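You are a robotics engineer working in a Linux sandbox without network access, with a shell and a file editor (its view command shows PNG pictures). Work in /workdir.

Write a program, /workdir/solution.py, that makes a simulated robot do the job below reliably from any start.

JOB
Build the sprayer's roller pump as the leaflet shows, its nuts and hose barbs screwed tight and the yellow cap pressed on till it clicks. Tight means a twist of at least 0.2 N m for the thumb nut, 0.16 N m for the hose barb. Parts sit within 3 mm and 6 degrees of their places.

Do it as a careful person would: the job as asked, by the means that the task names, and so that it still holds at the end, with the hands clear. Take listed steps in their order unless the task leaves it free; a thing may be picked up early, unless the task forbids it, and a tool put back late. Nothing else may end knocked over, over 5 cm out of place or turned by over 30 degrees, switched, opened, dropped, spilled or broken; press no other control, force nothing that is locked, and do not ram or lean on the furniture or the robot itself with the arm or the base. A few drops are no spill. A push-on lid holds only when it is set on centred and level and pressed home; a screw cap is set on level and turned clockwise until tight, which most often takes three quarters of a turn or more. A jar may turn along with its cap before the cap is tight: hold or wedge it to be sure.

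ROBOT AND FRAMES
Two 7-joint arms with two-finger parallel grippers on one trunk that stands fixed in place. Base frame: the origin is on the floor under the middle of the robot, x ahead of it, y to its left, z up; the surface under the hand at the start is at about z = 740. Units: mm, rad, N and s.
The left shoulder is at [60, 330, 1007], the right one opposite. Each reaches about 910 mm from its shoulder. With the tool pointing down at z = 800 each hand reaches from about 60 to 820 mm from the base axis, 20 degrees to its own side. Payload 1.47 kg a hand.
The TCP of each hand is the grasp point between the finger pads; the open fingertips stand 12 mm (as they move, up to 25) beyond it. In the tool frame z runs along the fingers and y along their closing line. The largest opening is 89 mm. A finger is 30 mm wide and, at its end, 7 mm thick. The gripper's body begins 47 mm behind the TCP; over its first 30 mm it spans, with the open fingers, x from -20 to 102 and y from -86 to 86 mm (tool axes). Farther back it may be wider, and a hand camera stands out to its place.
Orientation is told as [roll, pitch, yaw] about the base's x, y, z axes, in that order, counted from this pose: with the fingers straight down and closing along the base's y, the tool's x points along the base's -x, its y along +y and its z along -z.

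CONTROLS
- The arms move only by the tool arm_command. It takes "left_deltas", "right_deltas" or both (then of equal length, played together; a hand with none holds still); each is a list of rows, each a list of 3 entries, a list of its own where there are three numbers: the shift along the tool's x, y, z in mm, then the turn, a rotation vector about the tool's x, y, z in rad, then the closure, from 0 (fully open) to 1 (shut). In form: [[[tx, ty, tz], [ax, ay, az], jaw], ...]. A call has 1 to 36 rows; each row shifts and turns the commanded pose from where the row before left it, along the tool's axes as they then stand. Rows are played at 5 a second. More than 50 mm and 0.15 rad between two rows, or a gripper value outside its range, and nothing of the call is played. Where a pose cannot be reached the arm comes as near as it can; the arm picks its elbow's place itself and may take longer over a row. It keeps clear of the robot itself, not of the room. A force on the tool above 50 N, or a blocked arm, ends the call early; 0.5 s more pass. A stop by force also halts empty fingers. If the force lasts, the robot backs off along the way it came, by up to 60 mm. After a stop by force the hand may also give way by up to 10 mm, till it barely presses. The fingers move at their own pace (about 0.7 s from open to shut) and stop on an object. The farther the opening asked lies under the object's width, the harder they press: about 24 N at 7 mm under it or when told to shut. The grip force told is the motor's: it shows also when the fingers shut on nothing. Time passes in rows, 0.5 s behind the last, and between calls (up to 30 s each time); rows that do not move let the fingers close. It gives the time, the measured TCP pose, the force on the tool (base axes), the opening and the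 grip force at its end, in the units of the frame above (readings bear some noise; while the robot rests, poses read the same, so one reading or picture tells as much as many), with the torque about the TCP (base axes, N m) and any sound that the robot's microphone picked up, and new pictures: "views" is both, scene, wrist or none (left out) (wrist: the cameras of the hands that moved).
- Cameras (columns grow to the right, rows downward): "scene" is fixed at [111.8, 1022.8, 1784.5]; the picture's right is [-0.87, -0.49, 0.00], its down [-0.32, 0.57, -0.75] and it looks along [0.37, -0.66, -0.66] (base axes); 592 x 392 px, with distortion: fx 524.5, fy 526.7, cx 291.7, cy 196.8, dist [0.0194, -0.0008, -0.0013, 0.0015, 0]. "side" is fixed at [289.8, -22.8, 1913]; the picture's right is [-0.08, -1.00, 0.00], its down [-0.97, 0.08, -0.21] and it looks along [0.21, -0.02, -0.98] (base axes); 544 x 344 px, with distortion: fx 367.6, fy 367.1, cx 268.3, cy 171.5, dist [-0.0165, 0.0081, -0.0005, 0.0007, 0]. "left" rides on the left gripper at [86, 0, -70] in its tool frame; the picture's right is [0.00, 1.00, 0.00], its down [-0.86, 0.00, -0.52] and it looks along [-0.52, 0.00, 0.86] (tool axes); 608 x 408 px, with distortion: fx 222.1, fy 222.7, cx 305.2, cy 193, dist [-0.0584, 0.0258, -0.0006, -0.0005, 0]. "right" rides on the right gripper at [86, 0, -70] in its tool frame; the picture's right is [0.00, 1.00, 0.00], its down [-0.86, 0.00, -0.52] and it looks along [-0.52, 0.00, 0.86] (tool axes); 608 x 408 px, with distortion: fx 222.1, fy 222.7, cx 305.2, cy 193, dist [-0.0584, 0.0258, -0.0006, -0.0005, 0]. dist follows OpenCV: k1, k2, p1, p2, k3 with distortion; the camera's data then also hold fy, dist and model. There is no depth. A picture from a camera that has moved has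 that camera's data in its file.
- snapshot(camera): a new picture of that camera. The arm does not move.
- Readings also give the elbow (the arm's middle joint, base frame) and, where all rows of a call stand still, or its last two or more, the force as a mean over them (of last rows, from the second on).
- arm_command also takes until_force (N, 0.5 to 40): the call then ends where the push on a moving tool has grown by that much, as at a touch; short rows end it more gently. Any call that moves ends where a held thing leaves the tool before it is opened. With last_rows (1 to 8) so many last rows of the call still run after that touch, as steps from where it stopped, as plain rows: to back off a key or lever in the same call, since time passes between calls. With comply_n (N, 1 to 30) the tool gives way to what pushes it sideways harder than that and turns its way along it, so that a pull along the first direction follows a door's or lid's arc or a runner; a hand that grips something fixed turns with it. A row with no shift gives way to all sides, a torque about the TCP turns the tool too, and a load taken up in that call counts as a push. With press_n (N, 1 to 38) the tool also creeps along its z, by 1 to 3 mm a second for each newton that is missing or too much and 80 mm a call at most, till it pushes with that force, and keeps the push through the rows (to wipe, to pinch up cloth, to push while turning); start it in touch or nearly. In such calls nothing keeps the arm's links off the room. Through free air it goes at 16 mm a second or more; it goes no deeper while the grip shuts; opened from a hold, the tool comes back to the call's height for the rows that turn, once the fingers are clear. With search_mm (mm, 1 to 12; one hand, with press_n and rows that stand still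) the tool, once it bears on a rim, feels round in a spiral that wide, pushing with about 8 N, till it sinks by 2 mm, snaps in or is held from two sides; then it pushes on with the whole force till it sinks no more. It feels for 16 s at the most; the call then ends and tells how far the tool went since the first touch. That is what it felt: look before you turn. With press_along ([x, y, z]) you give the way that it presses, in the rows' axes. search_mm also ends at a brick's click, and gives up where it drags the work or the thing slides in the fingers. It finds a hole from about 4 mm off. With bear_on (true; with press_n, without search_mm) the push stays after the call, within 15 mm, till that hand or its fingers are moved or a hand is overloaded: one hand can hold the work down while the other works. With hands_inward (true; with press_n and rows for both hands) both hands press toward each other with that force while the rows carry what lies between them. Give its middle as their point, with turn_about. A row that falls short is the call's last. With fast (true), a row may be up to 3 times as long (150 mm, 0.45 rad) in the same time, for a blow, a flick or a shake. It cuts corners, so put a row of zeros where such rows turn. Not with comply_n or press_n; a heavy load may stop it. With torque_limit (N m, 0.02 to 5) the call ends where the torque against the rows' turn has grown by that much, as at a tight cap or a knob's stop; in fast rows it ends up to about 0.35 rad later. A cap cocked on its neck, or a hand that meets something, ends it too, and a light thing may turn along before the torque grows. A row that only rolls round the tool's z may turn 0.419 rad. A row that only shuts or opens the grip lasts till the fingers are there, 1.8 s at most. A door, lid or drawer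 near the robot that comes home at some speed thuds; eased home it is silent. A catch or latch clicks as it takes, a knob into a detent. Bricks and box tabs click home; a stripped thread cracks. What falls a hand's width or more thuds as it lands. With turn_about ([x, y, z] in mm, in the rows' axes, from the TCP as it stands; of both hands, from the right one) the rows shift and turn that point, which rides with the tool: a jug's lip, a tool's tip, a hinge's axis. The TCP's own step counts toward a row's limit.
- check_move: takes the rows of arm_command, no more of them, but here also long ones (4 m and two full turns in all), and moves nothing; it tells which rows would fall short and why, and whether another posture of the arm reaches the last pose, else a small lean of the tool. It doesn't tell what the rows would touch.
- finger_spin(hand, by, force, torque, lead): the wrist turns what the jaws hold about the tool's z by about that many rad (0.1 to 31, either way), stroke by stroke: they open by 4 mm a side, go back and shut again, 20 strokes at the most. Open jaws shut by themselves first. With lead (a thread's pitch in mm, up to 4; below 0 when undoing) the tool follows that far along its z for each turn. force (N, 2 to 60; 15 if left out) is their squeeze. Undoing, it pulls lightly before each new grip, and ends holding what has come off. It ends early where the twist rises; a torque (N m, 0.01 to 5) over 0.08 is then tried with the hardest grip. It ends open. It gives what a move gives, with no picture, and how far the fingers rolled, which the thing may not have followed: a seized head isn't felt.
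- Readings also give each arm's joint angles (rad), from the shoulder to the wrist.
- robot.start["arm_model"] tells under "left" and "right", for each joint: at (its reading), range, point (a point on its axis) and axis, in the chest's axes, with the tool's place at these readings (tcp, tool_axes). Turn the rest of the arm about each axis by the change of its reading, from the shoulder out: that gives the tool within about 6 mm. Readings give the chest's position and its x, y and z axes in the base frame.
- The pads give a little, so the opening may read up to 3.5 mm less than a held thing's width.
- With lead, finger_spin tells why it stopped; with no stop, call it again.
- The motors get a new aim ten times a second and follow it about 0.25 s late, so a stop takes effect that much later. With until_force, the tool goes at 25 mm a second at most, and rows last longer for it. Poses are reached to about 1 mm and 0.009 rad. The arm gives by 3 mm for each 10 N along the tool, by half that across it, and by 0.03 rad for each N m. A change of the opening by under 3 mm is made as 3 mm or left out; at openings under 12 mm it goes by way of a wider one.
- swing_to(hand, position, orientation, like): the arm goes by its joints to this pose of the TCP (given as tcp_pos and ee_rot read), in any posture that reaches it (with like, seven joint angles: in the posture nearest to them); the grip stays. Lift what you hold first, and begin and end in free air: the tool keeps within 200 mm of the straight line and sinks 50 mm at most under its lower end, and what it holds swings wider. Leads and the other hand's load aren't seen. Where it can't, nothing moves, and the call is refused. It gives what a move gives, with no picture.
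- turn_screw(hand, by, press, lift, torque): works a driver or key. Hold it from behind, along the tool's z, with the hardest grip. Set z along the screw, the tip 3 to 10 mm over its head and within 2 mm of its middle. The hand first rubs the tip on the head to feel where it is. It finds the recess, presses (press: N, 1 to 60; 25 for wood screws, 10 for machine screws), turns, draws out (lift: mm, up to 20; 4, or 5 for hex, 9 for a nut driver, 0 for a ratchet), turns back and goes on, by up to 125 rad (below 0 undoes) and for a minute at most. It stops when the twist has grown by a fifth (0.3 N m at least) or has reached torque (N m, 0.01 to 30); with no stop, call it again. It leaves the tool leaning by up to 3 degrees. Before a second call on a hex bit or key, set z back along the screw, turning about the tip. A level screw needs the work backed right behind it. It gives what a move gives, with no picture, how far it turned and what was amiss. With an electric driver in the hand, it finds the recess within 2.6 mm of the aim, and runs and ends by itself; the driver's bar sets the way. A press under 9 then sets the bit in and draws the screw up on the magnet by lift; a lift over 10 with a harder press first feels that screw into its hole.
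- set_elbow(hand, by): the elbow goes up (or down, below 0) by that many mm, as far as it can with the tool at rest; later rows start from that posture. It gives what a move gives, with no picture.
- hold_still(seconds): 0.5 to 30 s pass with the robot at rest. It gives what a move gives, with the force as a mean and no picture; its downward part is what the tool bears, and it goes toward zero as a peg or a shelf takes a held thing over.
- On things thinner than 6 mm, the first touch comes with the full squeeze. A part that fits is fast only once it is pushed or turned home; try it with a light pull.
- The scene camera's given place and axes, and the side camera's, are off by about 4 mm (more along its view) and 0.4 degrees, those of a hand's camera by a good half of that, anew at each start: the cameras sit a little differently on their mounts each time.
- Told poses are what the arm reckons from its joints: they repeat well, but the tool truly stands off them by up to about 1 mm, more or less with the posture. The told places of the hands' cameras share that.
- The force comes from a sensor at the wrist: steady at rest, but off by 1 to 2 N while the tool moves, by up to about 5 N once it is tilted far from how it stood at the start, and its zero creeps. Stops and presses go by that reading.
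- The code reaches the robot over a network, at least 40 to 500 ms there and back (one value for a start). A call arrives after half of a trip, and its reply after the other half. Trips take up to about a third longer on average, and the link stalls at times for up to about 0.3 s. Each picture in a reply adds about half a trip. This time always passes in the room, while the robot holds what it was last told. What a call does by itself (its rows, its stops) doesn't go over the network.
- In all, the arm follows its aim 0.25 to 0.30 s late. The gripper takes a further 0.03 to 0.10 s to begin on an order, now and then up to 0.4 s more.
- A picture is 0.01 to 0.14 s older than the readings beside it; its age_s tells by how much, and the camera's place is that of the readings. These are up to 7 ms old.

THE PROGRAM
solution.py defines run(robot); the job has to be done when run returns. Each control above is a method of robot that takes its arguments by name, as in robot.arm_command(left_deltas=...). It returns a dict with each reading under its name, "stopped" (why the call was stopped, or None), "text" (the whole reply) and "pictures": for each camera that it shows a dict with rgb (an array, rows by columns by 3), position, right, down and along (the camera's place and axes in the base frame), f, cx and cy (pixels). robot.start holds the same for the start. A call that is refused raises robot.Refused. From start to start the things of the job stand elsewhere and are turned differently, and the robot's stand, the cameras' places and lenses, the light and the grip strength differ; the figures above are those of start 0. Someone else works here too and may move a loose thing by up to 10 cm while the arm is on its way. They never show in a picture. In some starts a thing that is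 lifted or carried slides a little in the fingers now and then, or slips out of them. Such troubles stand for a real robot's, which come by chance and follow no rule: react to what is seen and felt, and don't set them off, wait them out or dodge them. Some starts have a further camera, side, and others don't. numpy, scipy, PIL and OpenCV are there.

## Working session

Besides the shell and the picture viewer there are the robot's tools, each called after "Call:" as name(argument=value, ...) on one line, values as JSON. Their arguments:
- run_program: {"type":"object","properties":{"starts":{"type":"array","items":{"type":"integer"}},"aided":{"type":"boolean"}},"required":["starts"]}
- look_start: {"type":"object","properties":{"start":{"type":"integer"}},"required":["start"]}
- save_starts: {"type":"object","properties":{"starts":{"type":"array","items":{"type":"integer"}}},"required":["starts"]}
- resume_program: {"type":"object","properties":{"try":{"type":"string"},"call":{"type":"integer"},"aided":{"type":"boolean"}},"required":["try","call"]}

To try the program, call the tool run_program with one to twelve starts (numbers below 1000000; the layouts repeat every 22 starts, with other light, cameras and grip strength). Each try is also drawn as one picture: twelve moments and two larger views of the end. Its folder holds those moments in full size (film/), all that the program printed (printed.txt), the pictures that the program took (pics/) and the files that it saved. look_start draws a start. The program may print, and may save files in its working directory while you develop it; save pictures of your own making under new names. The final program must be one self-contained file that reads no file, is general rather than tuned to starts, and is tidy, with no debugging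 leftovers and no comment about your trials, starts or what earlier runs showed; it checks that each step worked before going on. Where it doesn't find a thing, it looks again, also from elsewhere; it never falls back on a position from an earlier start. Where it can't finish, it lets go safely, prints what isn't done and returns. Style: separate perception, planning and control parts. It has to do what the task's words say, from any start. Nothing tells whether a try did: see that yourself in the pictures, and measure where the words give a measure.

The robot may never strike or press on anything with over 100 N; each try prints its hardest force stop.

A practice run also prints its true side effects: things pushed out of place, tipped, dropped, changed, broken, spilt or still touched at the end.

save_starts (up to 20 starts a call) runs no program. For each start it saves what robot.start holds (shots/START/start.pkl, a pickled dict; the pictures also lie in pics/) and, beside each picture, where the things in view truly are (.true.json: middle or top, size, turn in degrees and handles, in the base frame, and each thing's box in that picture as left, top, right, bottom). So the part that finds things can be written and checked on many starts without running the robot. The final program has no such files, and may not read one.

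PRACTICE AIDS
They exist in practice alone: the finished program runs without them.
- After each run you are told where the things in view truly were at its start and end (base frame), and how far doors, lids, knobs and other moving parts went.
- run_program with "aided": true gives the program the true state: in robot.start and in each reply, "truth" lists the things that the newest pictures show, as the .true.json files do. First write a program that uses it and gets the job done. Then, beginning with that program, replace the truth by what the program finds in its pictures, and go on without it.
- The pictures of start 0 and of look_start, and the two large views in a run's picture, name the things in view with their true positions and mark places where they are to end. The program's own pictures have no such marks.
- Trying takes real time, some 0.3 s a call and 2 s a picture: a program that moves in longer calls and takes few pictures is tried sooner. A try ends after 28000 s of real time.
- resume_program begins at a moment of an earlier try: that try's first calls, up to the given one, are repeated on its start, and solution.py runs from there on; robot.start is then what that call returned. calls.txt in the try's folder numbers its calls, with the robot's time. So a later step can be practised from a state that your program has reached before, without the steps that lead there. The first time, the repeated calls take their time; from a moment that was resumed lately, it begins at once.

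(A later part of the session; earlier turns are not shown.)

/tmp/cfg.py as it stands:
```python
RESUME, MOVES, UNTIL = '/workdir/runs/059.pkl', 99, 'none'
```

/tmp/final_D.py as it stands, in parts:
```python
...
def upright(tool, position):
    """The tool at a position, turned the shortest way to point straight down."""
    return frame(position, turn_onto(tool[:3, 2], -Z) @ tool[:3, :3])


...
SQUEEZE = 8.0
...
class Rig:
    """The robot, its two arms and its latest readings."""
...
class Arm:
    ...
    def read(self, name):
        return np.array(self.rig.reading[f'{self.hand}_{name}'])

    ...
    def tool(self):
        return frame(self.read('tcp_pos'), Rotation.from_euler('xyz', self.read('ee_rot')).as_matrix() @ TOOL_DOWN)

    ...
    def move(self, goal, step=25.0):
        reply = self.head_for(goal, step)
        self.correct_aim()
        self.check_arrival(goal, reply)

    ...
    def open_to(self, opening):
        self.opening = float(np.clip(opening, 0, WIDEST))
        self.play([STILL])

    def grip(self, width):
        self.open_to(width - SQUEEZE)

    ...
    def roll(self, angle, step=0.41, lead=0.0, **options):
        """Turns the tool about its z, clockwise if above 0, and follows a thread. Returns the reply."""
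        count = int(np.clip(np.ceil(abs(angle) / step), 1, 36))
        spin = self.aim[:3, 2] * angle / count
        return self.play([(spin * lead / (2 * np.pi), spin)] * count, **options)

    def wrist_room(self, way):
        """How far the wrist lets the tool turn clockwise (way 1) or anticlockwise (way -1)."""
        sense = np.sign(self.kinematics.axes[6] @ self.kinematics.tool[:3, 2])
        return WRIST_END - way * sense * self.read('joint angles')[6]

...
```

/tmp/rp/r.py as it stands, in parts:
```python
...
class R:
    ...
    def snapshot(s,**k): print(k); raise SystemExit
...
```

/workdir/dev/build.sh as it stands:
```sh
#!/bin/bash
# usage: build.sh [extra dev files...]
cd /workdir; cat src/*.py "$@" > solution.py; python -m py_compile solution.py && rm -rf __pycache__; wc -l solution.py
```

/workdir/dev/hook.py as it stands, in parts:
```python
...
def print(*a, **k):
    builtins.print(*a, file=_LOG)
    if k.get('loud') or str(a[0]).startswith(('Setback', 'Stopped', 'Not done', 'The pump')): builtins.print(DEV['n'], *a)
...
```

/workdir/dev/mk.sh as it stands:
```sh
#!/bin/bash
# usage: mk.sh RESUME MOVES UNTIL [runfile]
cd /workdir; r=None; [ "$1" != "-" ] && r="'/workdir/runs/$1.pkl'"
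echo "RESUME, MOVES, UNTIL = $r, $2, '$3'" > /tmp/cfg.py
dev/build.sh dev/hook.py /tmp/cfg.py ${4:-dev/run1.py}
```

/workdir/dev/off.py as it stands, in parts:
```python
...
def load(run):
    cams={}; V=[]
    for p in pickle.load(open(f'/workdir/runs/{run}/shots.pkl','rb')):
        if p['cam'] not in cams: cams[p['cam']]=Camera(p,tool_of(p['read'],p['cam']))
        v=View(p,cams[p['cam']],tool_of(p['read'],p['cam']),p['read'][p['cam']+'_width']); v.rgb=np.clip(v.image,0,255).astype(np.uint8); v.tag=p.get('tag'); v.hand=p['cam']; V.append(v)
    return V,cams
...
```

```bash
cd /workdir; python - <<'E'
import cv2,glob,numpy as np,json
d='/workdir/runs/063_start409/pics/'
fs=sorted(glob.glob(d+'*t.png'),key=lambda f:int(f.split('/')[-1].split('_')[0]))[2:]
T=[]
for k in (103,104,105,112,113,114,115,126):
    f=fs[k-1]; j=json.load(open(f[:-3]+'json')); im=cv2.imread(f)
    p=np.array([600,0,813.])-j['position']; 
    if k==103: u,v=305,250
    else: u=int(j['cx']+j['f']*(p@j['right'])/(p@j['along'])); v=int(j['cy']+j['f']*(p@j['down'])/(p@j['along']))
    im=cv2.copyMakeBorder(im,100,100,100,100,0); c=cv2.resize(im[v+100-55:v+100+55,u+100-55:u+100+55],(440,440),interpolation=cv2.INTER_CUBIC)
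    c=(255*(c/255.)**0.6).astype(np.uint8); cv2.putText(c,f.split('/')[-1],(5,20),0,0.7,(0,255,255),2); T.append(c); print(f,j['position'],j['along'])
cv2.imwrite('/tmp/b409.png',np.vstack([np.hstack(T[:4]),np.hstack(T[4:])]))
E
grep -n "BARB\b" src/14_kinds.py -A4 | head -30
```

```text
/workdir/runs/063_start409/pics/750_right.png [751.8, -217.1, 923.2] [-0.4979, -0.1368, -0.8564]
/workdir/runs/063_start409/pics/757_right.png [680.3, 30.1, 963.9] [-0.4855, -0.1785, -0.8559]
/workdir/runs/063_start409/pics/759_right.png [680.1, 29.5, 926.5] [-0.4859, -0.1788, -0.8555]
/workdir/runs/063_start409/pics/877_right.png [590.4, 15.3, 968.7] [0.058, 0.5123, -0.8569]
/workdir/runs/063_start409/pics/879_right.png [685.1, 90.1, 968.6] [-0.5132, 0.058, -0.8563]
/workdir/runs/063_start409/pics/881_right.png [609.6, 185.4, 969.0] [-0.0585, -0.5141, -0.8557]
/workdir/runs/063_start409/pics/883_right.png [514.8, 110.0, 968.6] [0.5147, -0.0609, -0.8552]
/workdir/runs/063_start409/pics/910_left.png [600.4, -84.8, 971.9] [-0.0004, 0.519, -0.8548]
65:BARB = Kind('hose barb', len(PORTS),
66-            Shape([Tube(9.2, 0, 12), Prism(ring(15.4, 0, 6, phase=np.pi / 6), 11.4, 24.6), Tube(9.4, 24, 52)],
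67-                  [circle_edge(6.3, z) for z in (0, 52)]),
68-            'dark', tilts=(0, 97.4), period=np.pi / 3)
69-CAP = Kind('cap', 1, Shape([Tube(12.2, 0, 21.5, chamfer=1.2)], [circle_edge(7.8, 0)]), 'yellow',
--
76:LARGE_PARTS, SMALL_PARTS = (ROTOR, PLATE), (ROLLER, NUT, CAP, BEARING, BARB, SEAL)
77-SHAFT_TOP = FLOOR - STUB + ROTOR.height
78-
79-# Parts that sink in are known by a circle of some colour and radius on their end face.
80-END_FACES = {ROLLER: ('pale', 3.5), SEAL: ('dark', 12.5), BEARING: ('orange', 12.6)}
```

View /tmp/b409.png

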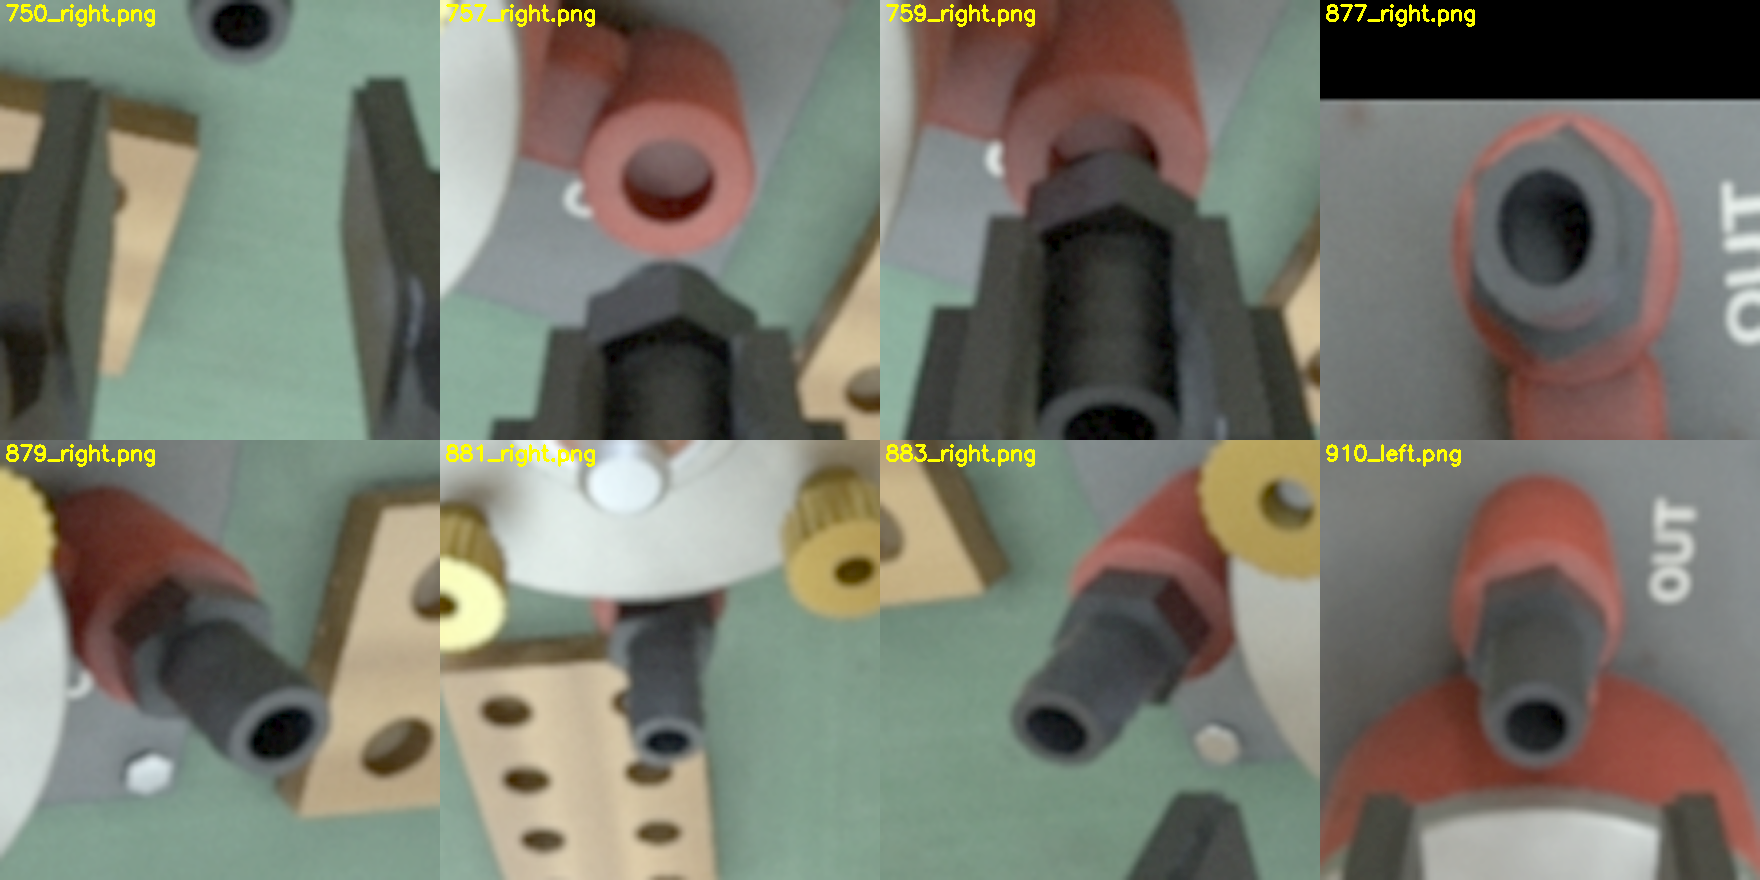

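```bash
cd /workdir; python - <<'E'
import glob
for d in sorted(glob.glob('/workdir/runs/063_start*'))[:12]:
    L=[l.split() for l in open(d+'/calls.txt')]; T=[float(l[1]) for l in L]; D=[0]+[b-a for a,b in zip(T,T[1:])]
    runs=[]; cur=[]
    for k,l in enumerate(L):
        if l[3]=='arm_command': cur.append(k)
        else:
            if len(cur)>17: runs.append(cur)
            cur=[]
    print(d[-3:])
    for r in runs[-2:]: print('   ',L[r[0]][0],' '.join('%.1f'%D[k] for k in r[:45]))
E
grep -l "barb" runs/04*/log.txt runs/05[0-2]*/log.txt | tail -3; f=$(grep -l "next cap" runs/05[0-2]*/log.txt runs/04*/log.txt| head -1); echo $f; awk '/next hose barb 3/{p=1} /next hose barb 2/{p=0} p' $f | grep -v "#\|swing" | cut -c1-200 | tail -42; cat dev/run1.py
```

```text
400
    758 1.3 2.0 2.1 1.4 1.1 3.2 1.1 4.4 1.6 1.1 3.3 1.1 4.8 1.1 1.0 3.3 1.0 7.1 1.0 1.1 3.2 1.1 1.9 1.1 1.0 1.3 1.0 0.9 0.8 0.9 0.8 0.9 0.8 0.8 0.9 0.9 1.0 1.7
    845 1.3 2.1 2.7 1.4 1.1 3.3 1.6 3.6 1.1 1.1 3.2 1.1 7.8 1.5 1.0 3.3 1.0 7.1 1.0 1.0 3.3 1.0 1.3 1.1 1.0 1.1 1.0 0.9 0.8 0.9 1.5 0.8 0.9 0.8 0.9 1.0 1.6
401
    726 1.6 2.3 2.9 1.7 1.2 3.7 1.8 4.6 1.3 1.3 3.5 1.8 8.1 2.0 1.3 3.4 1.5 7.8 1.3 1.3 3.6 1.3 2.3 1.3 1.3 1.7 1.2 1.1 1.1 1.1 1.3 1.9
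    792 1.7 2.3 3.1 1.7 1.3 3.4 1.8 4.0 1.2 1.3 3.5 1.4 8.7 1.3 1.3 3.8 1.8 8.3 2.1 1.2 3.7 1.2 1.3 1.3 1.3 1.2 1.3 1.1 1.1 1.2 1.9
402
    823 1.8 2.3 3.1 1.8 1.2 3.7 1.6 3.4 1.4 1.3 3.5 1.4 9.1 1.3 1.3 3.5 1.4 8.8 1.7 1.4 3.5 1.3 1.4 1.3 1.3 1.5 1.3 1.2 1.1 1.4 1.9
    903 1.8 2.4 3.0 1.9 1.3 3.7 1.3 4.7 1.4 1.4 3.5 1.3 7.5 1.3 1.3 3.5 1.4 8.6 2.1 1.3 3.5 1.3 1.4 1.3 1.3 1.5 1.3 1.1 1.1 1.3 1.8 1.9
403
    695 1.3 2.0 2.4 1.4 1.1 3.2 1.6 3.3 1.0 1.1 3.3 1.0 4.3 1.0 1.1 3.3 1.0 9.1 1.0 1.1 3.2 1.0 0.8 0.9 1.0 1.7
    772 1.3 2.0 1.9 1.4 1.1 3.6 1.0 4.1 1.0 1.1 3.3 1.6 8.0 1.1 1.0 3.3 1.5 8.5 1.0 1.1 3.2 1.6 1.8 1.1 1.0 1.2 1.6 0.8 0.9 0.8 1.1 1.6
404
    847 1.7 2.2 2.5 1.8 1.3 3.7 1.3 4.7 1.2 1.2 3.5 1.2 7.9 1.7 1.3 3.5 1.3 10.3 2.2 1.3 3.5 1.7 1.9 1.3 1.2 1.6 1.3 1.1 1.0 1.0 1.2 1.0 1.3 1.9
    933 1.6 2.3 2.7 1.7 1.3 3.7 1.4 4.2 1.3 1.4 3.4 1.4 7.9 1.7 1.3 3.4 1.3 8.3 1.7 1.3 3.5 1.3 1.2 1.3 1.4 1.2 1.3 1.1 1.1 1.1 1.1 1.1 1.3 1.9
405
    841 1.4 2.1 2.4 1.5 1.0 3.3 1.1 3.2 1.1 1.1 3.5 1.0 7.4 1.1 1.1 3.2 1.1 7.1 1.4 1.1 3.3 1.3 1.8 1.0 1.1 1.2 1.1 0.8 0.9 0.9 1.0 1.7
    909 1.5 2.0 2.1 1.8 1.0 3.4 1.1 4.1 1.4 1.1 3.2 1.1 8.1 1.4 1.1 3.4 1.0 7.4 1.0 1.1 3.3 1.2 1.2 1.0 1.1 1.1 1.0 0.9 1.4 1.7
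406
    765 1.3 2.0 2.3 1.5 1.0 3.6 1.0 4.1 1.0 1.1 3.2 1.6 7.2 1.3 1.1 3.4 1.0 7.6 1.2 1.1 3.2 1.2 0.9 0.8 0.8 0.9 0.8 0.8 0.9 0.8 0.8 1.1 1.6
    849 1.3 2.0 2.8 1.5 1.0 3.3 1.5 4.5 1.0 1.0 3.3 1.0 8.5 1.0 1.1 3.2 1.6 7.3 1.1 1.0 3.2 1.1 0.8 0.8 0.9 0.8 0.8 0.9 0.8 0.8 1.1 1.6
407
    751 1.5 2.1 2.4 1.5 1.1 3.5 1.4 4.1 1.1 1.2 3.3 1.1 4.5 1.2 1.1 3.5 1.1 7.6 1.1 1.1 3.3 1.2 2.0 1.1 1.2 1.3 1.1 1.0 0.9 0.9 1.2 1.7
    834 1.4 2.2 2.5 1.5 1.2 3.3 1.1 3.4 1.5 1.1 3.4 1.1 7.3 1.2 1.1 3.5 1.2 7.3 1.1 1.2 3.3 1.1 1.4 1.1 1.1 1.2 1.1 0.9 0.9 1.2 1.7
408
    670 1.4 2.0 2.0 1.5 1.1 3.3 1.1 4.0 1.0 1.1 3.4 1.0 7.4 1.5 1.1 3.3 1.1 7.0 1.5 1.0 3.3 1.0 1.8 1.1 1.0 1.3 1.1 0.8 0.9 1.0 1.6
    750 1.3 2.0 2.5 1.5 1.0 3.3 1.0 3.2 1.1 1.0 3.3 1.0 7.3 1.1 1.0 3.5 1.1 8.1 1.0 1.1 3.4 1.2 1.3 1.0 1.1 1.0 1.1 0.8 0.9 1.0 1.6
409
    568 1.7 2.5 2.4 1.6 1.4 3.7 1.8 4.8 1.3 1.2 3.6 1.9 4.0 1.3 1.3 3.5 1.8 3.9 1.3 1.4 3.5 1.9 3.9 1.3 1.3 3.7 1.9 4.4 1.2 1.4 3.5 1.8 10.0 2.1 1.3 3.8 1.9 6.8 1.3 1.4 3.0 1.9 1.1 1.1 1.1
    702 1.7 2.3 2.3 1.7 1.3 3.5 1.8 3.6 1.3 1.3 3.5 1.3 7.3 1.7 1.4 3.5 1.2 7.4 1.7 1.3 3.5 1.5 9.7 1.7 1.3 3.5 1.4 8.8 1.7 1.3 3.5 1.4 8.5 1.7 1.3 3.5 1.5 8.9 1.8 1.4 3.5 2.0 8.9 1.7 1.3
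410
    674 1.2 2.0 2.3 1.4 1.0 3.2 1.0 3.3 1.0 1.0 3.2 1.0 7.0 1.0 1.0 3.2 1.6 7.0 1.4 1.0 3.2 1.1 2.4 1.0 1.0 1.4 1.5 0.8 0.9 1.0 1.6
    739 1.3 2.1 2.4 1.4 1.0 3.2 1.0 4.0 1.0 1.0 3.2 1.5 7.7 1.0 1.0 3.2 1.0 7.2 1.0 1.0 3.2 1.2 1.3 1.0 1.0 1.1 1.0 0.8 0.8 1.0 1.6
411
    725 1.5 2.2 2.6 1.6 1.1 3.9 1.2 4.6 1.1 1.2 3.4 1.1 7.9 1.2 1.1 3.6 1.1 8.2 1.2 1.1 3.6 1.2 1.6 1.2 1.2 1.2 1.3 1.0 1.0 1.0 1.6 1.8
    809 1.6 2.1 2.8 1.7 1.2 3.5 1.2 3.3 1.2 1.1 3.4 1.2 8.0 1.2 1.1 3.5 1.2 8.9 1.4 1.2 3.2 1.4 1.0 1.0 1.0 1.7 1.8
runs/052_start359/log.txt
runs/052_start361/log.txt
runs/052_start362/log.txt
runs/040_start146/log.txt
661 r arm_c 1  t1232 [ 425.2 -274.4  853.5] F [ 0.3 -0.1  0.3] w 33.5 g 0.0 tw 0.01  
663 r arm_c 3  t1234 [ 426.  -273.9  824.7] F [ 0.4 -0.2  0.4] w 33.3 g 0.1 tw 0.01  
664 r arm_c 8 {'until_force': 4.0} t1236 [ 426.2 -274.   793.3] F [ 0.3 -0.1  0.3] w 33.3 g 0.0 tw 0.01  
665 r arm_c 1  t1237 [ 426.1 -274.   793.4] F [ 0.4 -0.1  0.4] w 19.5 g 21.2 tw 0.01  
666 r arm_c 5  t1239 [ 426.4 -273.7  823.5] F [0.5 0.  0.1] w 19.5 g 21.6 tw 0.01  
667 r arm_c 3  t1240 [ 426.3 -273.7  859.3] F [0.3 0.  0. ] w 19.5 g 21.8 tw 0.01  
670 r arm_c 3  t1245 [600.4   0.5 856.6] F [0.4 0.1 0.3] w 19.5 g 21.2 tw 0.01  
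672 r arm_c 2  t1247 [600.6  -0.8 852.3] F [0.4 0.  0.2] w 19.5 g 21.6 tw 0.01  
673 r arm_c 7 {'press_n': 8.0, 'comply_n': 1.5} t1249 [600.3   0.2 844.1] F [-1.6 -0.9  7.4] w 19.5 g 21.6 tw -0.00  
674 r arm_c 6 {'torque_limit': 0.1} t1251 [599.8  -0.1 843.3] F [-1.9 -0.5  6. ] w 19.5 g 21.5 tw 0.03  
675 r arm_c 1  t1253 [599.8  -0.2 843.2] F [0.3 0.1 0.5] w 26.0 g 0.0 tw 0.01  
676 r arm_c 2  t1254 [599.   -0.8 843. ] F [0.2 0.1 0.4] w 26.0 g 0.2 tw 0.00  
677 r arm_c 14  t1258 [599.5   0.3 844.3] F [0.2 0.4 0.6] w 26.0 g 0.1 tw 0.02  
678 r arm_c 1  t1260 [599.2   0.3 843.1] F [-0.7  2.1  0.3] w 19.5 g 27.9 tw 0.01  
679 r arm_c 13 {'torque_limit': 0.1} t1264 [599.7  -0.3 841.7] F [2.  2.1 0.5] w 19.5 g 27.8 tw 0.04  
680 r arm_c 1  t1265 [599.7  -0.3 841.7] F [0.3 0.  0.4] w 26.0 g 0.0 tw 0.01  
681 r arm_c 2  t1266 [599.9   0.9 841.8] F [0.2 0.  0.3] w 26.0 g 0.0 tw 0.01  
682 r arm_c 13  t1270 [599.7   0.4 842.3] F [ 0.1 -0.6  0. ] w 26.0 g 0.1 tw 0.01  
683 r arm_c 1  t1271 [600.5   0.3 842.4] F [ 0.5 -0.3  0.4] w 19.2 g 28.2 tw -0.00  
684 r arm_c 32 {'torque_limit': 0.1} t1280 [600.3   0.9 840.8] F [-0.4 -1.6  3.7] w 19.2 g 27.9 tw 0.02  
685 r arm_c 1  t1281 [600.3   0.4 839.2] F [ 0.1 -0.1  0.4] w 26.0 g 0.2 tw 0.01  
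686 r arm_c 2  t1282 [600.3   0.4 839.2] F [ 0.1 -0.1  0.3] w 26.0 g 0.1 tw 0.01  
687 r arm_c 13  t1286 [600.6   1.1 839.5] F [ 0.3 -0.1  0.4] w 26.0 g 0.0 tw 0.01  
688 r arm_c 1  t1287 [600.4   0.4 839. ] F [0.  0.  0.2] w 19.2 g 19.7 tw 0.02  
689 r arm_c 32 {'torque_limit': 0.1} t1294 [600.    0.8 837.7] F [-2.  -0.5  3.6] w 19.2 g 19.6 tw 0.03  
690 r arm_c 1  t1296 [600.    0.7 837.7] F [0.1 0.  0.2] w 26.0 g 0.0 tw -0.00  
691 r arm_c 2  t1297 [600.1   0.8 836.5] F [0.  0.  0.3] w 26.0 g 0.1 tw 0.00  
692 r arm_c 13  t1301 [600.6  -0.3 835.5] F [-0.1  0.2  0.1] w 26.0 g 0.1 tw -0.00  
693 r arm_c 1  t1302 [600.5   0.3 836. ] F [0.3 0.7 0.3] w 19.5 g 20.6 tw 0.01  
694 r arm_c 32 {'torque_limit': 0.1} t1304 [599.6   0.7 836. ] F [-1.   0.5  0.4] w 19.2 g 19.2 tw -0.10 {'stopped': 'stopped in row 7 (right hand): the torque grew by the amount asked'} 
695 r arm_c 1  t1305 [600.2  -0.1 835.9] F [0.1 0.  0.2] w 26.0 g 0.0 tw -0.00  
696 r arm_c 2  t1306 [600.3   0.1 838.5] F [0.1 0.  0.2] w 26.0 g 0.0 tw -0.00  
697 r arm_c 3  t1308 [600.7  -0.7 839.1] F [0.1 0.  0.2] w 26.0 g 0.1 tw -0.00  
698 r arm_c 1  t1309 [600.2   0.3 839.1] F [-0.2  2.6  0.1] w 19.2 g 20.3 tw -0.00  
699 r arm_c 1  t1310 [599.8   0.1 839.1] F [-1.6  1.8  0.3] w 19.2 g 20.1 tw 0.14  
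700 r arm_c 1  t1311 [599.8   0.2 839.1] F [-1.6  1.9  0.6] w 19.2 g 19.4 tw 0.22  
701 r arm_c 1  t1312 [601.   -0.4 839. ] F [0.3 0.  0.1] w 26.0 g 0.0 tw 0.01  
702 r arm_c 5  t1314 [601.5  -0.8 891.9] F [0.1 0.  0.3] w 26.0 g 0.1 tw 0.01  
704 r arm_c 1  t1316 [601.6  -0.9 891.6] F [0.1 0.  0.3] w 0.0 g 22.6 tw 0.01  
705 r arm_c 2  t1317 [599.9  -0.7 869.7] F [0.2 0.  0.3] w 0.0 g 22.1 tw 0.01  
706 r arm_c 8 {'press_n': 8.0, 'comply_n': 1.5} t1319 [600.4  -0.  861.7] F [1.  0.3 6.4] w 0.0 g 21.7 tw 0.01  
707 r arm_c 4  t1321 [599.2  -1.1 891.6] F [0.1 0.1 0.3] w 0.0 g 21.8 tw 0.00  
_run = run
def run(robot):
    try:
        if not RESUME: return _run(robot)
        b = restore(robot, RESUME); b.build(); b.hands.stand_clear(); print('The pump: seats left', len(b.open_seats))
    except KeyboardInterrupt: pass
    except Exception: print(traceback.format_exc(), loud=True)
```

```bash
cd /workdir; cat > dev/x18.py <<'E'
def setup(robot):
    s = pickle.load(open('/workdir/shots/3/start.pkl', 'rb'))
    for k, v in s.items():
        if k not in ('pictures', 'truth'): robot.start.setdefault(k, v)
    robot.start['pictures'] = {h: dict(position=Z, right=X, down=Y, along=Z) for h in ('left', 'right')}
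    rig = Rig(robot); arm = rig.arms['right']; arm.opening = 18.8 - SQUEEZE
    return rig, arm
def show(robot, rig, tag):
    r = robot.snapshot(camera='right'); arm = rig.arms['right']
    print(tag, [(t['centre'], t['yaw'], t['tilt']) for t in r.get('truth', []) if t['name'] == 'hose barb' and abs(t['centre'][0] - 600) < 20],
          arm.read('tcp_pos'), arm.read('ee_rot'), 'F', arm.read('contact_force'), 'T', arm.read('wrist_torque'), 'w', arm.width, 'g', arm.read('grasp_force'), 'room %.2f' % arm.wrist_room(1), rig.sounds, loud=True)
def run(robot):
    try:
        print(robot.start.get('text'), loud=True)
        rig, arm = setup(robot); show(robot, rig, 'start')
        place = arm.tool[:3, 3].copy()
        def anew(way):
            arm.open_to(18.8 + 7); arm.move(upright(arm.aim, place)); arm.roll(-way * arm.wrist_room(-way)); show(robot, rig, 'open'); arm.grip(18.8); show(robot, rig, 'gripped')
        r = arm.roll(arm.wrist_room(1), 0.16, 2.0, torque_limit=0.1); print(r['text'], loud=True); show(robot, rig, 'stroke')
        anew(1)
        for k in range(8): arm.roll(0.06); show(robot, rig, 'step')
        for k in range(3): arm.roll(0.5, 0.16); show(robot, rig, 'half')
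        anew(-1)
        for k in range(4): arm.roll(-0.1); show(robot, rig, 'back')
        arm.roll(-arm.wrist_room(-1), lead=2.0); show(robot, rig, 'back stroke')
    except Exception: print(traceback.format_exc(), loud=True)
E
dev/mk.sh - 99 none dev/x18.py
```

```text
2530 solution.py
```

Call:
resume_program(try="063_start409", call=723, aided=true)

```text
start 409: the program ran to its end; ended at 1545 s after 47 calls; force stops 0; side effects: pump barb is still touched; picture: runs/064_start409/film.png
truly, at the start (base frame, mm): slotted rotor middle [687.0, 336.0, 795.0], turned 27.0 degrees; pump roller middle [493.0, -33.0, 762.0], turned -166.0 degrees; pump roller middle [476.0, 71.0, 762.0], turned 149.0 degrees; pump roller middle [423.0, -57.0, 762.0], turned 16.0 degrees; pump roller middle [740.0, -233.0, 762.0], turned 92.0 degrees; pump roller middle [692.0, -202.0, 762.0], turned 82.0 degrees; pump roller middle [415.0, 117.0, 762.0], turned -114.0 degrees; pump roller middle [380.0, -295.0, 762.0], turned -123.0 degrees; pump roller middle [561.0, -325.0, 762.0], turned -168.0 degrees; end plate middle [625.0, 542.0, 752.0], turned 68.0 degrees; shaft seal middle [750.0, 224.0, 744.0], turned -80.0 degrees; pump bearing middle [459.0, 321.0, 745.0], turned -32.0 degrees; thumb nut middle [730.0, -41.0, 751.0], turned -143.0 degrees; thumb nut middle [654.0, -335.0, 751.0], turned 11.0 degrees; thumb nut middle [444.0, -148.0, 751.0], turned -82.0 degrees; thumb nut middle [673.0, -144.0, 751.0], turned -177.0 degrees
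truly, at the end (base frame, mm): slotted rotor middle [601.0, 100.0, 808.0], turned 3.0 degrees; pump roller middle [575.0, 123.0, 792.0], turned -154.0 degrees; pump roller middle [623.0, 124.0, 792.0], turned -140.0 degrees; pump roller middle [599.0, 132.0, 792.0], turned -5.0 degrees; pump roller middle [624.0, 78.0, 792.0], turned 40.0 degrees; pump roller middle [602.0, 65.0, 792.0], turned 102.0 degrees; pump roller middle [633.0, 101.0, 792.0], turned -91.0 degrees; pump roller middle [568.0, 98.0, 792.0], turned -90.0 degrees; pump roller middle [577.0, 73.0, 792.0], turned -142.0 degrees; end plate middle [601.0, 99.0, 827.0], turned 0.0 degrees; shaft seal middle [601.0, 99.0, 827.0], turned -153.0 degrees; pump bearing middle [601.0, 99.0, 836.0], turned -63.0 degrees; thumb nut middle [641.0, 59.0, 834.0], turned -146.0 degrees; thumb nut middle [559.0, 141.0, 834.0], turned 52.0 degrees; thumb nut middle [641.0, 141.0, 834.0], turned -55.0 degrees; thumb nut middle [559.0, 59.0, 834.0], turned -154.0 degrees
.0, 1.0]]
1 stroke [] [599.8   1.1 836.6] [ 0.   -0.    1.19] F [-2.7  0.9  6.5] T [-0.1   0.21  0.01] w 18.8 g 16.3 room 0.42 []
4 open [] [600.    0.6 837.2] [-0.    0.   -0.01] F [-2.3 -0.1  3.8] T [-0.21  0.11 -0.04] w 26.4 g 0.1 room 5.08 []
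5 gripped [] [600.5  -0.1 837.9] [-0.   -0.   -0.01] F [-2.  -1.3  5.4] T [-0.09  0.09 -0.02] w 19.5 g 17.5 room 5.08 []
6 step [] [600.5  -0.1 837.8] [-0.   -0.   -0.07] F [-2.7 -0.9  5.8] T [-0.24  0.09  0.01] w 19.5 g 17.7 room 5.03 []
7 step [] [600.5  -0.1 837.8] [-0.   -0.   -0.12] F [-2.4 -1.1  6.1] T [-0.2   0.13  0.01] w 19.5 g 17.4 room 4.98 []
8 step [] [600.5  -0.1 837.8] [-0.   -0.   -0.19] F [-2.5 -1.6  6. ] T [-0.17  0.13  0.02] w 19.5 g 17.3 room 4.92 []
9 step [] [600.5  -0.2 837.8] [-0.   -0.   -0.25] F [-2.3 -1.4  6. ] T [-0.18  0.17  0.01] w 19.5 g 18.3 room 4.87 []
10 step [] [600.5  -0.2 837.8] [-0.   -0.   -0.31] F [-2.5 -1.5  6. ] T [-0.12  0.12  0.01] w 19.5 g 17.3 room 4.81 []
11 step [] [600.4  -0.2 837.8] [-0.   -0.   -0.37] F [-1.7 -2.1  6.5] T [-0.17  0.14  0.02] w 19.5 g 17.0 room 4.75 []
12 step [] [600.4  -0.2 837.8] [-0.   -0.   -0.43] F [-2.1 -1.2  6.3] T [-0.19  0.15  0.02] w 19.5 g 17.1 room 4.70 []
13 step [] [600.4  -0.3 837.7] [-0.   -0.   -0.49] F [-2.1 -0.8  6.1] T [-0.19  0.15  0.02] w 19.5 g 17.2 room 4.64 []
14 half [] [600.2  -0.4 837.6] [ 0.   -0.   -0.99] F [-2.6 -1.1  6. ] T [-0.23  0.15  0.02] w 19.5 g 17.4 room 4.18 []
15 half [] [599.9  -0.4 837.5] [ 0.   -0.   -1.49] F [-4.9 -2.5  6.5] T [-0.17  0.12  0.02] w 19.5 g 17.3 room 3.73 []
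16 half [] [599.7  -0.2 837.4] [ 0.   -0.01 -1.98] F [-5.3 -2.2  6.9] T [-0.19  0.05  0.02] w 19.5 g 17.7 room 3.27 []
19 open [] [599.   -0.2 834.8] [-0.    0.    1.03] F [-3.1  0.9 -0.3] T [-0.14  0.15  0.01] w 26.4 g 1.6 room 0.25 []
20 gripped [] [599.5   0.6 837.1] [0.   0.01 1.03] F [-5.2  1.1  3.7] T [-0.24  0.1   0.01] w 19.5 g 19.4 room 0.25 []
21 back [] [599.5   0.6 837.1] [0.   0.01 1.12] F [-5.4  1.3  4. ] T [-0.22  0.03 -0.04] w 19.5 g 18.6 room 0.34 []
22 back [] [599.6   0.5 837.2] [0.   0.01 1.23] F [-5.5  0.7  3.9] T [-0.2   0.08 -0.05] w 19.5 g 18.5 room 0.43 []
23 back [] [599.6   0.6 837.2] [0.   0.01 1.33] F [-5.8  1.1  4. ] T [-0.22  0.03 -0.04] w 19.5 g 18.5 room 0.52 []
24 back [] [599.6   0.6 837.2] [0.   0.01 1.42] F [-3.2  1.8  2.8] T [-0.18  0.07 -0.04] w 19.5 g 18.3 room 0.61 []
25 back stroke [] [599.8   0.  838.5] [-0.   -0.    0.03] F [-3.8 -0.4  4.2] T [-0.15  0.14 -0.04] w 19.5 g 18.8 room 5.11 []
```

```bash
cd /workdir; head -c 4500 runs/064_start409/log.txt; python - <<'E'
import cv2,glob,numpy as np,json
fs=sorted(glob.glob('/workdir/runs/064_start409/pics/*right.png'),key=lambda f:int(f.split('/')[-1].split('_')[0]))
print(len(fs))
T=[]
for f in fs[-22:]:
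    im=cv2.imread(f)[170:300,240:370]; c=cv2.resize(im,(300,300),interpolation=cv2.INTER_CUBIC); c=(255*(c/255.)**0.55).astype(np.uint8); cv2.putText(c,f.split('/')[-1],(5,20),0,0.6,(0,255,255),2); T.append(c)
T+=[0*T[0]]*(24-len(T))
cv2.imwrite('/tmp/b409.png',np.vstack([np.hstack(T[i:i+6]) for i in range(0,24,6)]))
E
```

```text
t: 1486.6
left_tcp_pos: [329.8, 480.4, 1020.3]
left_ee_rot: [0.0, 0.002, 2.072]
left_contact_force: [-0.3, -1.4, -0.3]
left_mean force: [-0.3, -1.34, -0.26]
left_wrist_torque: [0.2, -0.05, -0.02]
left_width: 19.1
left_grasp_force: 0.0
left_joint angles: [-0.496, -0.585, -0.01, 2.416, -0.003, 1.311, -1.574]
left_elbow: [-44.1, 274.1, 1279.9]
right_tcp_pos: [600.8, 0.1, 838.1]
right_ee_rot: [-0.002, -0.003, -0.005]
right_contact_force: [-1.8, 0.3, 4.8]
right_mean force: [-1.69, 0.39, 4.0]
right_wrist_torque: [-0.18, 0.08, -0.04]
right_width: 18.8
right_grasp_force: 16.4
right_joint angles: [0.14, 0.768, 0.571, 1.431, -0.445, 1.07, -2.34]
right_elbow: [289.1, -269.0, 1187.0]
right joints allow a turn about the tool's z of: [5.934, -0.873]
chest position: [-0.1, -0.1, 1006.8]
chest axes: [[1.0, 0.0, 0.0002], [0.0, 1.0, 0.0], [-0.0002, 0.0, 1.0]]
start [] [600.8   0.1 838.1] [-0.   -0.   -0.01] F [-1.8  0.3  4.8] T [-0.18  0.08 -0.04] w 18.8 g 16.4 room 5.09 []
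1 r arm_c 32 {'torque_limit': 0.1} t1496 [599.8   1.1 836.6] F [-2.7  0.9  6.5] w 18.8 g 16.3 tw 0.01  cpu1.0
t: 1496.4
left_tcp_pos: [329.7, 480.4, 1020.3]
left_ee_rot: [0.0, 0.002, 2.072]
left_contact_force: [-0.4, -1.3, -0.3]
left_wrist_torque: [0.2, -0.06, -0.02]
left_width: 19.1
left_grasp_force: 0.1
left_joint angles: [-0.496, -0.585, -0.01, 2.416, -0.003, 1.311, -1.574]
left_elbow: [-44.1, 274.1, 1279.9]
right_tcp_pos: [599.8, 1.1, 836.6]
right_ee_rot: [0.0, -0.002, 1.189]
right_contact_force: [-2.7, 0.9, 6.5]
right_wrist_torque: [-0.1, 0.21, 0.01]
right_width: 18.8
right_grasp_force: 16.3
right_joint angles: [0.838, 0.726, -0.394, 1.44, 0.302, 1.037, 2.334]
right_elbow: [229.1, -172.0, 1193.8]
right joints allow a turn about the tool's z of: [0.873, -5.934]
chest position: [-0.2, -0.1, 1006.8]
chest axes: [[1.0, 0.0, 0.0003], [0.0, 1.0, 0.0], [-0.0003, 0.0, 1.0]]
stroke [] [599.8   1.1 836.6] [ 0.   -0.    1.19] F [-2.7  0.9  6.5] T [-0.1   0.21  0.01] w 18.8 g 16.3 room 0.42 []
2 r arm_c 1  t1499 [599.8   1.1 836.5] F [ 0.5  0.9 -0.8] w 26.1 g 0.0 tw -0.01  
3 r arm_c 2  t1500 [600.2   1.1 836.2] F [-1.4  1.2  3.2] w 26.4 g 1.0 tw 0.01  
4 r arm_c 13  t1504 [600.    0.6 837.2] F [-2.3 -0.1  3.8] w 26.4 g 0.1 tw -0.04  
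open [] [600.    0.6 837.2] [-0.    0.   -0.01] F [-2.3 -0.1  3.8] T [-0.21  0.11 -0.04] w 26.4 g 0.1 room 5.08 []
5 r arm_c 1  t1505 [600.5  -0.1 837.9] F [-2.  -1.3  5.4] w 19.5 g 17.5 tw -0.02  
gripped [] [600.5  -0.1 837.9] [-0.   -0.   -0.01] F [-2.  -1.3  5.4] T [-0.09  0.09 -0.02] w 19.5 g 17.5 room 5.08 []
6 r arm_c 1  t1507 [600.5  -0.1 837.8] F [-2.7 -0.9  5.8] w 19.5 g 17.7 tw 0.01  
step [] [600.5  -0.1 837.8] [-0.   -0.   -0.07] F [-2.7 -0.9  5.8] T [-0.24  0.09  0.01] w 19.5 g 17.7 room 5.03 []
7 r arm_c 1  t1509 [600.5  -0.1 837.8] F [-2.4 -1.1  6.1] w 19.5 g 17.4 tw 0.01  
step [] [600.5  -0.1 837.8] [-0.   -0.   -0.12] F [-2.4 -1.1  6.1] T [-0.2   0.13  0.01] w 19.5 g 17.4 room 4.98 []
8 r arm_c 1  t1510 [600.5  -0.1 837.8] F [-2.5 -1.6  6. ] w 19.5 g 17.3 tw 0.02  
step [] [600.5  -0.1 837.8] [-0.   -0.   -0.19] F [-2.5 -1.6  6. ] T [-0.17  0.13  0.02] w 19.5 g 17.3 room 4.92 []
9 r arm_c 1  t1512 [600.5  -0.2 837.8] F [-2.3 -1.4  6. ] w 19.5 g 18.3 tw 0.01  
step [] [600.5  -0.2 837.8] [-0.   -0.   -0.25] F [-2.3 -1.4  6. ] T [-0.18  0.17  0.01] w 19.5 g 18.3 room 4.87 []
10 r arm_c 1  t1514 [600.5  -0.2 837.8] F [-2.5 -1.5  6. ] w 19.5 g 17.3 tw 0.01  
step [] [600.5  -0.2 837.8] [-0.   -0.   -0.31] F [-2.5 -1.5  6. ] T [-0.12  0.12  0.01] w 19.5 g 17.3 room 4.81 []
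11 r arm_c 1  t1515 [600.4  -0.2 837.8] F [-1.7 -2.1  6.5] w 19.5 g 17.0 tw 0.02  
step [] [600.4  -0.2 837.8] [-0.   -0.   -0.37] F [-1.7 -2.1  6.5] T [-0.17  0.14  0.02] w 19.5 g 17.0 room 4.75 []
12 r arm_c 1  t1517 [600.4  -0.2 837.8] F [-2.1 -1.2  6.3] w 19.5 g 17.1 tw 0.02  
step [] [600.4  -0.2 837.8] [-0.   -0.   -0.43] F [-2.1 -1.2  6.3] T [-0.19  0.15  0.02] w 19.5 g 17.1 room 4.70 []
13 r arm_c 1  t1518 [600.4  -0.3 837.7] F [-2.1 -0.8  6.1] w 19.5 g 17.2 tw 0.02  
step [] [600.4  -0.3 837.7] [-0.   -0.   -0.49] F [-2.1 -0.8  6.1] T [-0.19  0.15  0.02] w 19.5 g 17.2 room 4.64 []
14 r arm_c 4  t1521 [600.2  -0.4 837.6] F [-2.6 -1.1  6. ] w 19.5 g 17.4 tw 0.02  
half [] [600.2  -0.4 837.6] [ 0.   -0.   -0.99] F [-2.6 -1.1  6. ] T [-0.23  0.15  0.02] w 19.5 g 17.4 room 4.18 []
15 r arm_c 4  t1523 [599.9  -0.4 837.5] F [-4.9 -2.5  6.5] w 19.5 g 17.3 tw 0.02  
half [] [599.9  -0.4 837.5] [ 0.   -0.   -1.49] F [-4.9 -2.5  6.5] T [-0.17  0.12  0.02] w 19.22
```

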